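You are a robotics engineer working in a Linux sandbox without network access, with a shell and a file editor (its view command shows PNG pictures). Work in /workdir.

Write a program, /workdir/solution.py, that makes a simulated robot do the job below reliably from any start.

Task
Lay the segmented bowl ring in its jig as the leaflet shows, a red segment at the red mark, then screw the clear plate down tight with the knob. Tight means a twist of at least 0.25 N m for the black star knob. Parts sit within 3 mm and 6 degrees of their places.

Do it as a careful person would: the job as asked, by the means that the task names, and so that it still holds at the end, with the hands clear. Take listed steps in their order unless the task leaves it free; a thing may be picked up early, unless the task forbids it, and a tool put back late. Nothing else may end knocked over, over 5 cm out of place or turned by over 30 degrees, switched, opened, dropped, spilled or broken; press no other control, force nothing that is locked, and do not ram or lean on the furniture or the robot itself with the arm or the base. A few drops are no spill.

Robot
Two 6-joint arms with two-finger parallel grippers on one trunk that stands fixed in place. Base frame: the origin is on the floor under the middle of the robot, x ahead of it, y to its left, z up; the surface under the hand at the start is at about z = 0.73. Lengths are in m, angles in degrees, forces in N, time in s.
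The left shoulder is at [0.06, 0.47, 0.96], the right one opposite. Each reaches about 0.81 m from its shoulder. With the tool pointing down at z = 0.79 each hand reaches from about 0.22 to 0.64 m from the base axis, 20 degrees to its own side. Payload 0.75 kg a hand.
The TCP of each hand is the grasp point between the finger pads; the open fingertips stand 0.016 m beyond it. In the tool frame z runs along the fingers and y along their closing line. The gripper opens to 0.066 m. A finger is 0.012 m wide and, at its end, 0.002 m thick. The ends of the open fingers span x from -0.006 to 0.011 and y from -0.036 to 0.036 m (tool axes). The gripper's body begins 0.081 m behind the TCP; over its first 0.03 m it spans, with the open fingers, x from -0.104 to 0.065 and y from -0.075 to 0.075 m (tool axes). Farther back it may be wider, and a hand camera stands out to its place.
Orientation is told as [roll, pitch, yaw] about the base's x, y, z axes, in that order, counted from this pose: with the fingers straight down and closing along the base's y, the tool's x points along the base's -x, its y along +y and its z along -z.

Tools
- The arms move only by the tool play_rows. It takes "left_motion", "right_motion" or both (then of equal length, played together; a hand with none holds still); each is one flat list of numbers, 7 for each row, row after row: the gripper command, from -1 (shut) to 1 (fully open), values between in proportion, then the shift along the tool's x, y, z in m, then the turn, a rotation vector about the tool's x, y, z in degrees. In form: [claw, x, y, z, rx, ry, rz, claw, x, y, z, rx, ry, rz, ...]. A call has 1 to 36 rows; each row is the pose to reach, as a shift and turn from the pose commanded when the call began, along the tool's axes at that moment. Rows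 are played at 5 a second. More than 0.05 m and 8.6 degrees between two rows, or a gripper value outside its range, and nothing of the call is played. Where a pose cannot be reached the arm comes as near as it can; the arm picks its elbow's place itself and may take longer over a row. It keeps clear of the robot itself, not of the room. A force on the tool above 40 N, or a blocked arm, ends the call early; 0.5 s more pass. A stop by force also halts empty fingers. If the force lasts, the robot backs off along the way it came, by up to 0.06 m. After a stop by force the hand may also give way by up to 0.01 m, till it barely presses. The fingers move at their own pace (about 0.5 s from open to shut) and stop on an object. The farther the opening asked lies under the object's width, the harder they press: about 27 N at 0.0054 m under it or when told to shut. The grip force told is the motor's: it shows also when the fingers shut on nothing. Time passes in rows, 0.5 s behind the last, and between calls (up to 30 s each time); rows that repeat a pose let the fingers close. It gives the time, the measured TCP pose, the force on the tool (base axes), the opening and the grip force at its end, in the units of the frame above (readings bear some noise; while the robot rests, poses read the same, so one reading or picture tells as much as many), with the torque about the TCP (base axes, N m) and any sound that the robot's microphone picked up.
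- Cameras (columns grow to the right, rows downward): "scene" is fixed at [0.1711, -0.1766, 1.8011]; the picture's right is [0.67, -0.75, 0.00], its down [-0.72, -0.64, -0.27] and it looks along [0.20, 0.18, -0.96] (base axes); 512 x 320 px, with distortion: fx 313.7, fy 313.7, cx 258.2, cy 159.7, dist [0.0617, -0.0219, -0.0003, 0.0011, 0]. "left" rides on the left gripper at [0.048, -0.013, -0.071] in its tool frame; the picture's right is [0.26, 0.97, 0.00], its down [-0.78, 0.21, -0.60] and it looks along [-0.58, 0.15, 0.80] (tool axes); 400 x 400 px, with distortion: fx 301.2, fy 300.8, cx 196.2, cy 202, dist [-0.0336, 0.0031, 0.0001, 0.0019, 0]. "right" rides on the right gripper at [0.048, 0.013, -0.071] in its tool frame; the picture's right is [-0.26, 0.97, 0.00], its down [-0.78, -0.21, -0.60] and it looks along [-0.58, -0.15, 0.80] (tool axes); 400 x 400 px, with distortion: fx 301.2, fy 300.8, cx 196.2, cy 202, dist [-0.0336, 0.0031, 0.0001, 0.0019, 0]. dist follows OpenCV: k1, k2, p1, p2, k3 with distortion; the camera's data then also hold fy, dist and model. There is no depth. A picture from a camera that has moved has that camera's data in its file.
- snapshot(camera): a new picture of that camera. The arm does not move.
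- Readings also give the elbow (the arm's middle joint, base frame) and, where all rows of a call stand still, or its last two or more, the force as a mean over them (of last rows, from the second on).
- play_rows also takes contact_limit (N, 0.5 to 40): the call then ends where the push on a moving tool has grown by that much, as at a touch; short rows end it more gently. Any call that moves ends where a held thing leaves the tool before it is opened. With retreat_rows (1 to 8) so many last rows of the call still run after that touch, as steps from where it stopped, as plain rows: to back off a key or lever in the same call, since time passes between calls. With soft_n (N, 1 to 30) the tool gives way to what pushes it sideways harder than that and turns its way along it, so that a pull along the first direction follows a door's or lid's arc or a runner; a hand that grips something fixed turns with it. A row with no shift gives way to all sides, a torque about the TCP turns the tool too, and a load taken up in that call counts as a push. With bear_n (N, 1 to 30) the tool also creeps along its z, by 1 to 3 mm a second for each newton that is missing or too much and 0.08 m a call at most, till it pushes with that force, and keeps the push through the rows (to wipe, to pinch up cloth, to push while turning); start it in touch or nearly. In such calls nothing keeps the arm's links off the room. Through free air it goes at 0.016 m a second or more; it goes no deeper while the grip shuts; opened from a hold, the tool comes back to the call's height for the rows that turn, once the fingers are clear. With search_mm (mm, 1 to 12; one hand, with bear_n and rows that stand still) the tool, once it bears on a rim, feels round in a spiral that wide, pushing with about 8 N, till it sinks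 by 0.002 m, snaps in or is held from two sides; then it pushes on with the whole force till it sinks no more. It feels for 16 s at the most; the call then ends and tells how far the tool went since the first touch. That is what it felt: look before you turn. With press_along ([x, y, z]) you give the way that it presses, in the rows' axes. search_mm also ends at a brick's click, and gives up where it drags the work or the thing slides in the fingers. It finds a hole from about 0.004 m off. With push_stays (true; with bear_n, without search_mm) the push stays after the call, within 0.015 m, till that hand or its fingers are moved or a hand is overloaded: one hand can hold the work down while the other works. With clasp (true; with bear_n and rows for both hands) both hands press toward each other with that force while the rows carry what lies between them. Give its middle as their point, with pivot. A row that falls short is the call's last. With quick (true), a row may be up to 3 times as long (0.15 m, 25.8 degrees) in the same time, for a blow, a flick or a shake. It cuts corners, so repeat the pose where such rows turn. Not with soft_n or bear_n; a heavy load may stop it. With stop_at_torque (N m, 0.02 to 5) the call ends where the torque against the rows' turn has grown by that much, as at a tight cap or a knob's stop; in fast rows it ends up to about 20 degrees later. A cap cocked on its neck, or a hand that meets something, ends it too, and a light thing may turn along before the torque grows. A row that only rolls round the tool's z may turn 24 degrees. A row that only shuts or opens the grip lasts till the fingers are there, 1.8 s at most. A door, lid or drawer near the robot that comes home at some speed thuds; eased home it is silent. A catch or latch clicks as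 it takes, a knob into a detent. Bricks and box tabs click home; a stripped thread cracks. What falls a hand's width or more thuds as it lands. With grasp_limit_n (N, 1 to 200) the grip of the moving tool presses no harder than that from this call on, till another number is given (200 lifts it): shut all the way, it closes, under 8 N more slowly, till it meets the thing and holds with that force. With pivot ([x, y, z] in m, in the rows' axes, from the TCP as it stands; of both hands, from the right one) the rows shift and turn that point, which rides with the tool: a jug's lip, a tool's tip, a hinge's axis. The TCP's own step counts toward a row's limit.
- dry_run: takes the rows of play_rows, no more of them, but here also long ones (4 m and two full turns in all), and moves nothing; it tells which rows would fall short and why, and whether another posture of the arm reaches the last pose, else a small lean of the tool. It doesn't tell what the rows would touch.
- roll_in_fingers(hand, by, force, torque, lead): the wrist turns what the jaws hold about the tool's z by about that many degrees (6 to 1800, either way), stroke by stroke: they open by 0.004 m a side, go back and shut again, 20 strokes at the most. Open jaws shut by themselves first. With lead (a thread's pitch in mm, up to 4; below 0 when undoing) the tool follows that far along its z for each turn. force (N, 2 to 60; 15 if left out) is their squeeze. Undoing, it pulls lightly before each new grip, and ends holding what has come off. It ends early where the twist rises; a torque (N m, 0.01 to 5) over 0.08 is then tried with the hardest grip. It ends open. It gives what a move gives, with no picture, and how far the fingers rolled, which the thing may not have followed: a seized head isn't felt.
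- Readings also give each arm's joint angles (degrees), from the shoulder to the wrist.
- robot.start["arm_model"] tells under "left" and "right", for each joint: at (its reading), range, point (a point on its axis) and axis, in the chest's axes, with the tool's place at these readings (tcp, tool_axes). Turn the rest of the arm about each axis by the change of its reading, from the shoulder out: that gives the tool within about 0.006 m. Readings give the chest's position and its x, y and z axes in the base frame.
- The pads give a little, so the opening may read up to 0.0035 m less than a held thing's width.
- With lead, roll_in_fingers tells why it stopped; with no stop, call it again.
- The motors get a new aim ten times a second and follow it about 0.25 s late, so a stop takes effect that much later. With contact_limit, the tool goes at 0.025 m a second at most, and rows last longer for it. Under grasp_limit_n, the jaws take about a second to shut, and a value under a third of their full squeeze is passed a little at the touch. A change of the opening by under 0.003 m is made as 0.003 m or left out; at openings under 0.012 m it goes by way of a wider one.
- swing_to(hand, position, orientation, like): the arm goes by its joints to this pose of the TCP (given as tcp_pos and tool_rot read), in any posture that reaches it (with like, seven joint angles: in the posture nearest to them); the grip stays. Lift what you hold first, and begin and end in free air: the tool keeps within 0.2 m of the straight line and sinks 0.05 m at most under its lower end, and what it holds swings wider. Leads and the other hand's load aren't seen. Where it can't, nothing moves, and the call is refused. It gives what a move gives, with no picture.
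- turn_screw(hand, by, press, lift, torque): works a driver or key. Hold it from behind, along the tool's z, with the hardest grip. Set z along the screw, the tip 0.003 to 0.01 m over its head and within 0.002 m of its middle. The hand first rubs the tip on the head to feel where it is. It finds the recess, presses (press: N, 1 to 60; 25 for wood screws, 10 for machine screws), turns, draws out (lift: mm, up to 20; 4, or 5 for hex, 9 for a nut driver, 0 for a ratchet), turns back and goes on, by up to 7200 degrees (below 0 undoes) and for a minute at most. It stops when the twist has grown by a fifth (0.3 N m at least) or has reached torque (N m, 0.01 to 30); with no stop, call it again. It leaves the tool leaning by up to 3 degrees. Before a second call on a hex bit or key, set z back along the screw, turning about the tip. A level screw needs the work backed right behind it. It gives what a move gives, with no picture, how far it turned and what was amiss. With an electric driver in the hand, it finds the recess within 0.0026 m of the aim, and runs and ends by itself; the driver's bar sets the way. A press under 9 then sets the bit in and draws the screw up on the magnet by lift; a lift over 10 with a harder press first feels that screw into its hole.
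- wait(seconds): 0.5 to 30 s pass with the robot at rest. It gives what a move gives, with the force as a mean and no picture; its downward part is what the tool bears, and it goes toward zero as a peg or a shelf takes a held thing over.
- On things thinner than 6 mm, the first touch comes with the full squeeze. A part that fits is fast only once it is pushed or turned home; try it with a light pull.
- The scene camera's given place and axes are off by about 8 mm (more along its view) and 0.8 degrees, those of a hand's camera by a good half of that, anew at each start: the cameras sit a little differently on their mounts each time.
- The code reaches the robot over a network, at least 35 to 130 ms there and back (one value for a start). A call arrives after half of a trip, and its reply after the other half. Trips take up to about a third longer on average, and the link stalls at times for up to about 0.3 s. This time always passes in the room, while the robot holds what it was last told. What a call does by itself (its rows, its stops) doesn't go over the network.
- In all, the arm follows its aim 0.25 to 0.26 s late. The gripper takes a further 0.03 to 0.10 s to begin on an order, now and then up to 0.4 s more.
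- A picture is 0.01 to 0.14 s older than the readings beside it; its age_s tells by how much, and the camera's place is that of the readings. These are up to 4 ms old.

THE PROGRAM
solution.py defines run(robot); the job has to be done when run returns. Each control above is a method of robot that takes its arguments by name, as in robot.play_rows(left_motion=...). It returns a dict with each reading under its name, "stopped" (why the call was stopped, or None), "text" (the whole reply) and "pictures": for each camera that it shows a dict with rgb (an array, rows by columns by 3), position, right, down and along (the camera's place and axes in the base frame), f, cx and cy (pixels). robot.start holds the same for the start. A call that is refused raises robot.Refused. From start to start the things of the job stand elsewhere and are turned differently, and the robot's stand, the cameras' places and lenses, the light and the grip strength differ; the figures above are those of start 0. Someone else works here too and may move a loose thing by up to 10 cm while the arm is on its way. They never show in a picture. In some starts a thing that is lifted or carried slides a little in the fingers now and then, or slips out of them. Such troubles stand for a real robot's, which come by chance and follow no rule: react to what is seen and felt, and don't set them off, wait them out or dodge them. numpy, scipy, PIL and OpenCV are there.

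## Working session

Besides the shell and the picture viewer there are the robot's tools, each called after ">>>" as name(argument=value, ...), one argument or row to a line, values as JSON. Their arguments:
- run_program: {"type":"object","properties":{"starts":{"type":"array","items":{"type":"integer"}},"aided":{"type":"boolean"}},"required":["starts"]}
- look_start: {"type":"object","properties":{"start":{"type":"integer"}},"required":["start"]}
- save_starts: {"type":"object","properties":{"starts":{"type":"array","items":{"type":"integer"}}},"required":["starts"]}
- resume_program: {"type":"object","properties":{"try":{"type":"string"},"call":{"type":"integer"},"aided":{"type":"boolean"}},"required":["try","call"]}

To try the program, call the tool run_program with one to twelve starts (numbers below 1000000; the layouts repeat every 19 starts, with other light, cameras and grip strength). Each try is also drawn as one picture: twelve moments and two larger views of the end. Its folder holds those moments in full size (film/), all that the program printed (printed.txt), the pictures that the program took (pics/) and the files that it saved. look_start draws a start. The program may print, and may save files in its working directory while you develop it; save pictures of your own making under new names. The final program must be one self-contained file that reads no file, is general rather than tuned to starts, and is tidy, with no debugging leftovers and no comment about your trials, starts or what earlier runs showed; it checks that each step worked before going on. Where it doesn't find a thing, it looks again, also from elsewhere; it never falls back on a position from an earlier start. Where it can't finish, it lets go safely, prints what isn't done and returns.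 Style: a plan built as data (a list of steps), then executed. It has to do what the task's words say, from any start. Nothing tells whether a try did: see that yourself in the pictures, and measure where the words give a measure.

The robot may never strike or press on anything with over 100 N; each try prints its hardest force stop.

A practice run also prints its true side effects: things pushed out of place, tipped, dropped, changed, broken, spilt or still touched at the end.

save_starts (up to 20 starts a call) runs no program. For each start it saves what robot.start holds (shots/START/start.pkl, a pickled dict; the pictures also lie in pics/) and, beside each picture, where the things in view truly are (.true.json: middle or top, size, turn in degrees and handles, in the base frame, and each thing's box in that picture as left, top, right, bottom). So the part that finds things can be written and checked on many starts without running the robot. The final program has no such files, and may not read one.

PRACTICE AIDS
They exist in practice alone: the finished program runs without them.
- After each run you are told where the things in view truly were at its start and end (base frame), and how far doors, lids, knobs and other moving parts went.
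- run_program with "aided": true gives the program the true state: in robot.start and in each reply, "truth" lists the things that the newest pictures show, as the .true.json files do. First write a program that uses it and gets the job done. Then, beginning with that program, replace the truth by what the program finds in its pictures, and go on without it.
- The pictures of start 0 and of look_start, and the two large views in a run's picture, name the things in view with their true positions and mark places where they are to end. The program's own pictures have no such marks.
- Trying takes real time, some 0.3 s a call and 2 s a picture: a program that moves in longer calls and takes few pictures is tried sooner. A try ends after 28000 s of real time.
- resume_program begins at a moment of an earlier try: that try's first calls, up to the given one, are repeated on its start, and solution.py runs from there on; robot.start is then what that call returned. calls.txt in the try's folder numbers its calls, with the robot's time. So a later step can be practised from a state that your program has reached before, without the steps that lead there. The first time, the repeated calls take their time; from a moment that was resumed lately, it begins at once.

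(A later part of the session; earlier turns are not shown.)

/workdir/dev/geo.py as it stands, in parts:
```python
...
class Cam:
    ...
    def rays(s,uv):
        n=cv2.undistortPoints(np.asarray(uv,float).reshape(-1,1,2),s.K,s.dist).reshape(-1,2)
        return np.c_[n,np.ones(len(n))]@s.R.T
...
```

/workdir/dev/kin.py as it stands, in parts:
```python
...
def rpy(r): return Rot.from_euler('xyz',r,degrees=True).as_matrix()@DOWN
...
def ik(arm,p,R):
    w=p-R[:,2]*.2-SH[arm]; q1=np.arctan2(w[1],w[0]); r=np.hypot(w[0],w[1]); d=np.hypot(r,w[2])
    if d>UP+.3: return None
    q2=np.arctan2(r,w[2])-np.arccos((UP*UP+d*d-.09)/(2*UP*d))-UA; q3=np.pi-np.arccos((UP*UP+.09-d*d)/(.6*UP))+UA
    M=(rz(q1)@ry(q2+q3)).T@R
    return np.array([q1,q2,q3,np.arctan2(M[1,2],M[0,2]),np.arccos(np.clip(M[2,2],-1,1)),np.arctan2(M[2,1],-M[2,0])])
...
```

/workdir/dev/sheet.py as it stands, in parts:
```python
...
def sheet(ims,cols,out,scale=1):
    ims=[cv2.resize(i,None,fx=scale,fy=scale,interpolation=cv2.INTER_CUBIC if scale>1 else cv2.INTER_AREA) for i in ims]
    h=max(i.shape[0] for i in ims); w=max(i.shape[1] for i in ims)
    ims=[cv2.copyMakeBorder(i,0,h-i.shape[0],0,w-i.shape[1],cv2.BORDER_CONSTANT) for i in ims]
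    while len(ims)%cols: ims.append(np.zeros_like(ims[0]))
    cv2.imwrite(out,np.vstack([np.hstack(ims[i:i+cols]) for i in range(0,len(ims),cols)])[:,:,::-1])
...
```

```bash
cd /workdir/dev; cat ../runs/006_start0/printed.txt; python3 - <<'E'
from fit5 import *
d=pickle.load(open('../runs/006_start0/log.pkl','rb'))
M=[l for l in d['log'] if l['kind']=='move' and l['arm']=='right']
def err(l): return np.degrees(ik('right',np.array(l['r']['right_tcp_pos']),rpy(l['r']['right_tool_rot']))-l['q'])
print('swing',err(M[0]))
for j in range(6):
    print(j+1,' '.join('%.2f'%err(l)[j] for l in M if l['tag']==f'j{j}'))
print([err(l)[1:3] for l in M if l['tag']=='wait'])
print(np.array([err(l) for l in M if l['tag']=='back']))
print('j2 when j3 sweeps',' '.join('%.2f'%err(l)[1] for l in M if l['tag']==f'j2'))
S=[l for l in d['log'] if l['kind']=='snap']
print([l['r']['right_grip_width'] for l in S[:6]])
g=lambda im:(255*(im/255.)**0.6).astype(np.uint8)
sheet([g(l['pic']['rgb']) for l in S],4,'a.png')
E
```

```text
swing [ 0.07  0.24  0.07 -0.29  0.29 -0.23]
1 -0.15 0.12 0.20 0.12 0.05 0.19 0.14 0.11 0.21 0.10 0.19 -0.02 -0.17 -0.14 -0.11 -0.12 -0.15 -0.03 -0.06 -0.10 -0.09
2 0.33 0.87 1.30 1.88 2.34 2.81 3.10 3.12 3.01 2.99 2.84 2.30 1.79 1.31 0.81 0.30 0.36 0.31 0.32 0.32 0.30
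3 -0.60 0.28 0.45 0.66 0.31 0.07 0.09 0.33 0.20 0.28 0.76 0.16 -0.20 -0.16 0.18 0.07 0.30 -0.07 0.24 -0.07 0.05
4 -0.42 0.02 0.16 -0.16 -0.24 0.16 -0.22 -0.30 -0.04 -0.01 0.32 -0.15 -0.13 -0.13 -0.46 -0.86 -0.08 -0.35 -0.34 -0.52 -0.47
5 -0.29 0.13 0.42 0.81 0.37 0.13 0.39 0.74 0.24 0.39 0.64 -0.08 -0.19 -0.48 0.14 -0.30 -0.38 -0.61 -0.57 -0.18 0.14
6 -0.07 0.21 0.07 -0.17 0.08 -0.07 -0.22 0.32 0.17 -0.10 -0.07 -0.63 -0.28 -0.66 -0.21 -0.60 -0.54 -0.46 -0.50 -0.05 -0.26
[array([0.36, 0.13]), array([0.38, 0.24]), array([0.51, 0.14]), array([2.35, 0.12]), array([2.28, 0.19]), array([2.16, 0.35])]
[[ 0.06  0.71  0.27  0.03  0.11 -0.13]
 [ 0.09  3.    0.14 -0.6   0.29  0.42]
 [-0.07  2.2   0.8   0.07  0.06 -0.22]
 [-0.02  1.8   0.47  0.27  0.08  0.  ]
 [-0.07  1.66  0.3  -0.15  0.76  0.11]
 [-0.09  1.55  0.24  0.16  0.19 -0.37]]
j2 when j3 sweeps 2.95 2.84 2.85 2.79 2.81 2.76 2.73 2.71 2.69 2.66 2.58 2.57 2.61 2.56 2.55 2.47 2.46 2.45 2.46 2.39 2.40
[0.0659, 0.053, 0.0401, 0.026, 0.0129, 0.0]
```

View /workdir/dev/a.png

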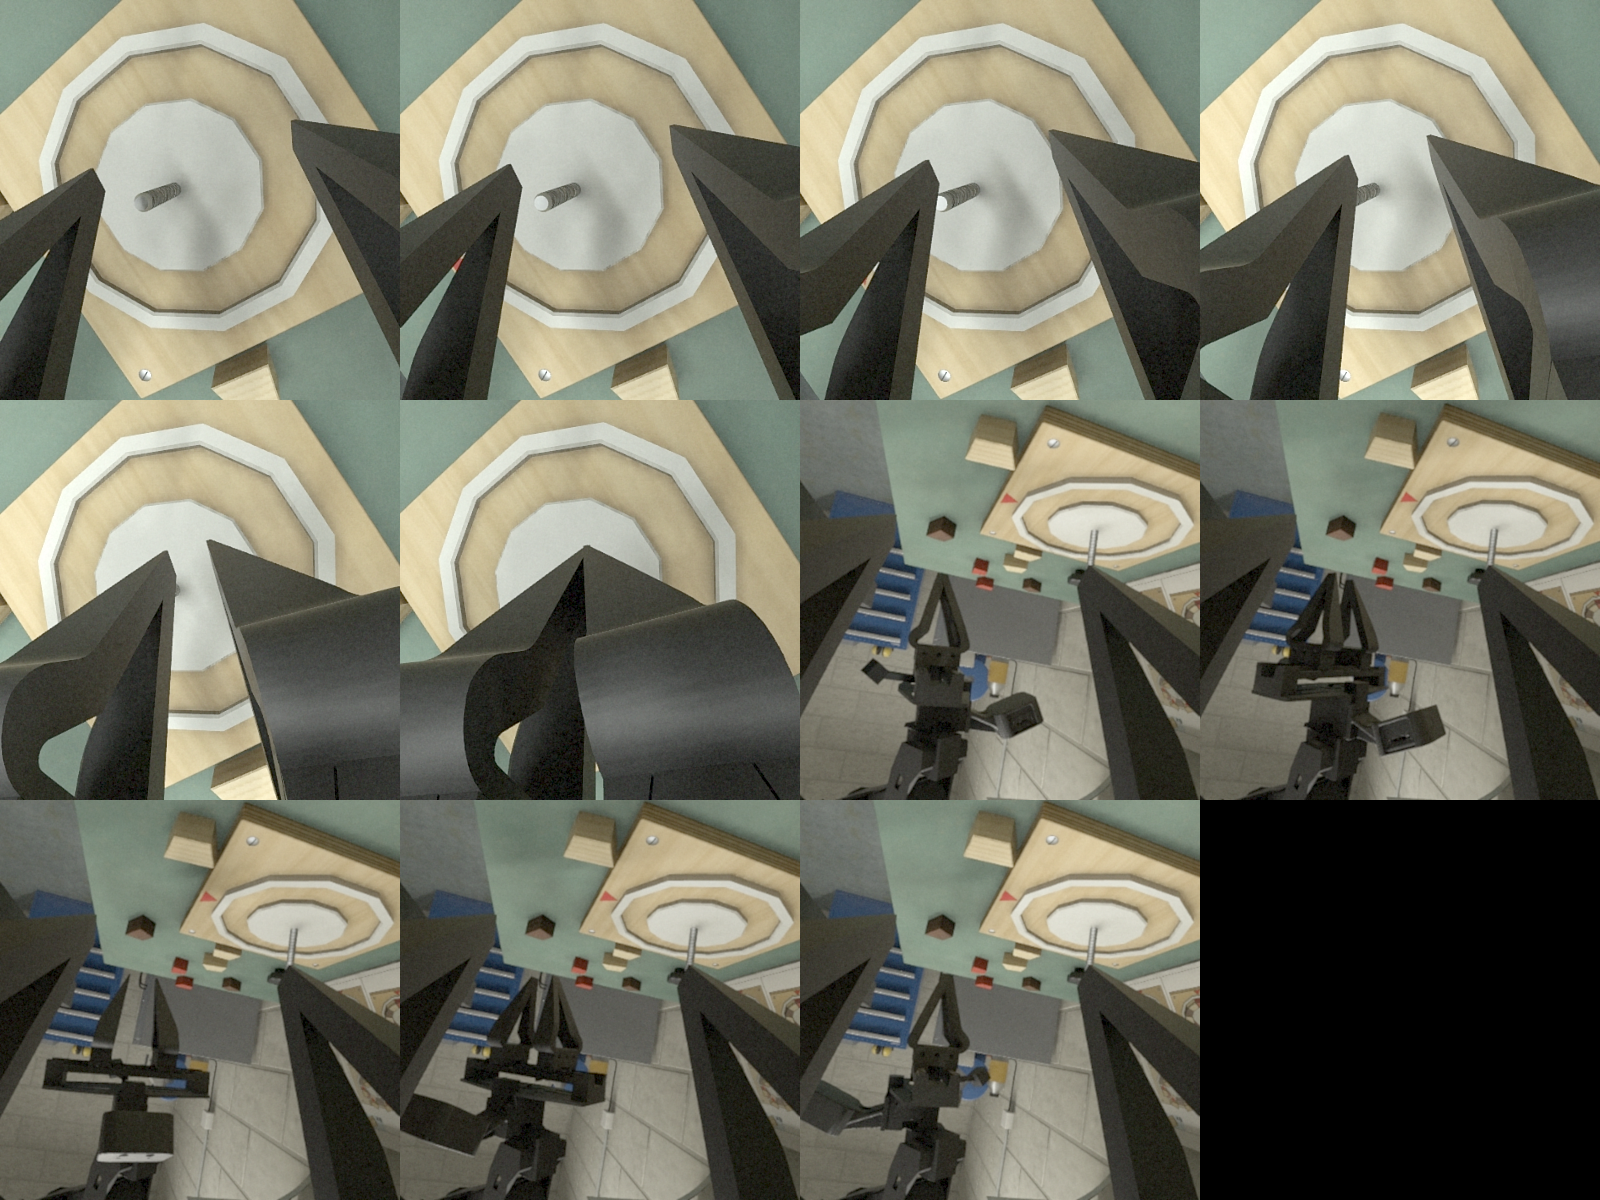

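```bash
cd /workdir
cd dev; cat > fit7.py <<'E'
from fit5 import *
d=pickle.load(open('../runs/006_start0/log.pkl','rb'))
S=[l for l in d['log'] if l['kind']=='snap']
x=[r for r in pickle.load(open('poses005b.pkl','rb'))[0] if r['arm']=='right'][0]['x']
def toolcam(l):
    c=Cam(l['pic']); p=np.array(l['r']['right_tcp_pos']); R=rpy(l['r']['right_tool_rot'])
    c.p=R.T@(c.p-p)+x[6:9]; c.R=R.T@c.R@Rot.from_rotvec(x[3:6]).as_matrix(); return c
c=toolcam(S[0]); print(c.p,c.R)
def ony(c,uv,y):
    r=c.rays(uv); return (c.p+r*((y-c.p[1])/r[:,1])[:,None])*1e3
print(ony(c,[[94,168.5],[105,190],[67,399],[78,216]],-0.033)); print(ony(c,[[292,120],[294.5,148],[399,345],[316,168]],0.033))
def hull(w,s):
    P=[(xx,yy,0.0155) for xx in (-.006,.006) for yy in (0,.002)]
    P+=[(xx,yy,-0.046) for xx in (-.0225,.0225) for yy in (0,.018)]
    P+=[(xx,yy,-0.058) for xx in (-.027,.027) for yy in (0,.022)]
    P+=[(xx,yy,-0.066) for xx in (-.025,.025) for yy in (0,.022)]
    P=np.array(P); P[:,1]=s*(P[:,1]+w/2); return P
ims=[]
g=lambda im:(255*(im/255.)**0.6).astype(np.uint8)
for l in S[:6]:
    c=toolcam(l); c.rgb=g(c.rgb); w=l['r']['right_grip_width']; E=[]
    for s in (-1,1):
        P=hull(w,s)
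        for k in range(4): E+=[np.linspace(P[k+4*m],P[k+4*m+4],25) for m in range(3)]
    im=cv2.resize(c.rgb,None,fx=1.3,fy=1.3)
    for X in E:
        Xc=(X-c.p)@c.R
        for u in c.px(Xc[(Xc[:,2]>0.005)&(np.hypot(Xc[:,0],Xc[:,1])<1.3*Xc[:,2])]): cv2.circle(im,tuple((u*1.3).astype(int)),1,(255,0,255),-1)
    ims.append(im)
sheet(ims,3,'a.png')
E
python3 fit7.py
```

```text
[ 0.05  0.01 -0.07] [[-0.25 -0.77 -0.59]
 [ 0.97 -0.2  -0.15]
 [ 0.   -0.6   0.8 ]]
[[  7.62 -33.    16.55]
 [ -1.48 -33.    16.26]
 [-15.97 -33.   -46.18]
 [  4.67 -33.    -5.47]]
[[ 10.08  33.    12.76]
 [  0.99  33.    12.08]
 [ -0.61  33.   -49.6 ]
 [  6.75  33.    -9.36]]
```

View /workdir/dev/a.png

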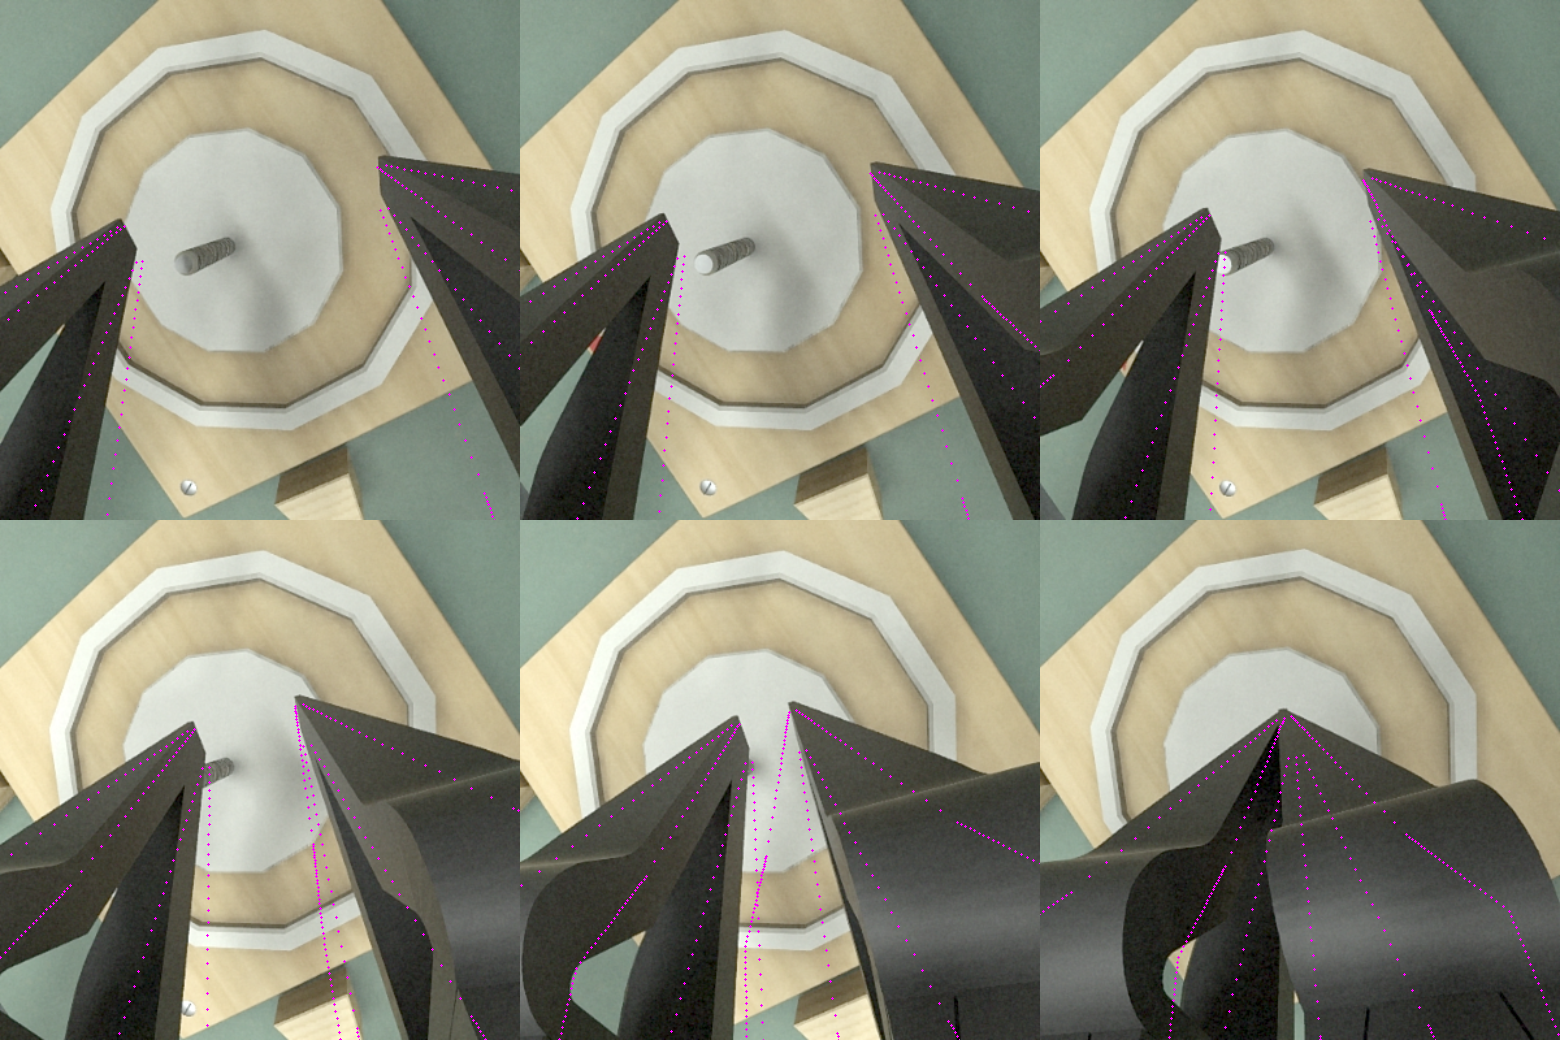

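```bash
cd /workdir/dev; cat > fit8.py <<'E'
from fit5 import *
from scipy.spatial import ConvexHull
from scipy.ndimage import binary_fill_holes
d=pickle.load(open('../runs/006_start0/log.pkl','rb'))
S=[l for l in d['log'] if l['kind']=='snap'][:6]
x=[r for r in pickle.load(open('poses005b.pkl','rb'))[0] if r['arm']=='right'][0]['x']
def toolcam(l):
    c=Cam(l['pic']); p=np.array(l['r']['right_tcp_pos']); R=rpy(l['r']['right_tool_rot'])
    c.p=R.T@(c.p-p)+x[6:9]; c.R=R.T@c.R@Rot.from_rotvec(x[3:6]).as_matrix(); return c
data=[]
for l in S:
    c=toolcam(l); m=cv2.GaussianBlur(c.rgb[...,1],(0,0),0.7)<88
    m[:118]=0; m=cv2.morphologyEx(m.astype(np.uint8),cv2.MORPH_OPEN,np.ones((3,3)))
    cs=cv2.findContours(m,cv2.RETR_EXTERNAL,cv2.CHAIN_APPROX_NONE)[0]; pts=np.vstack([k[:,0] for k in cs if len(k)>300]).astype(float)
    pts=pts[(pts.min(1)>2)&(pts[:,0]<397)&(pts[:,1]<330)][::3]
    r=c.rays(pts)@c.R; data.append((c,r[:,:2]/r[:,2:],l['r']['right_grip_width']))
def parts(v,w,s):
    x0,x1,zt,yi,yo,X0,X1,Yi,Yo,zb,X2,Y2,z2=v[:13]*1e-3
    A=[(xx,yy,zt) for xx in (x0,x1) for yy in (yi,yo)]+[(xx,yy,-0.046) for xx in (X0,X1) for yy in (Yi,Yo)]
    B=[(xx,yy,zz) for xx,zz in ((X0,-.046),(X1,zb),(X2,z2),(X1,-.062)) for yy in (Yi,Y2)]
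    out=[]
    for P in (A,B):
        P=np.array(P); P[:,1]=s*(P[:,1]+w/2)+v[13]*1e-3; out.append(P)
    return out
def f(v):
    o=[]
    for c,n,w in data:
        ds=[]
        for s in (-1,1):
            for P in parts(v,w,s):
                Pc=(P-c.p)@c.R; h=ConvexHull(Pc[:,:2]/np.maximum(Pc[:,2:],0.003)).equations; ds.append((n@h[:,:2].T+h[:,2]).max(1)*301)
        o.append(np.min(ds,0))
    return np.concatenate(o+[(v-v0)*0.3])
v0=np.array([-3,9,15,0,2,-22,24,1,18,-46,28,22,-55,0.]); v=v0
for fs in (10,3,1): r=least_squares(f,v,loss='cauchy',f_scale=fs); v=r.x
print(dict(zip('x0 x1 zt yi yo X0 X1 Yi Yo zb X2 Y2 z2 dy'.split(),v.round(1).tolist())),np.percentile(abs(r.fun),[50,80,95]))
ims=[]
for c,n,w in data:
    im=np.ascontiguousarray((255*(c.rgb/255.)**0.6).astype(np.uint8))
    for s in (-1,1):
        for P in parts(v,w,s):
            Pc=(P-c.p)@c.R; u=Pc[:,:2]/np.maximum(Pc[:,2:],0.003)*298+c.K[:2,2]; cv2.polylines(im,[cv2.convexHull(u.astype(np.int32))],True,(255,0,255))
    ims.append(im)
sheet(ims,3,'a.png')
E
python3 fit8.py
```

```text
{'x0': -1.4, 'x1': 8.1, 'zt': 16.1, 'yi': 0.2, 'yo': 2.2, 'X0': -24.6, 'X1': 20.6, 'Yi': 6.5, 'Yo': 29.5, 'zb': -38.0, 'X2': 20.6, 'Y2': 28.4, 'z2': -55.0, 'dy': 0.1} [ 1.21 44.   87.68]
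```

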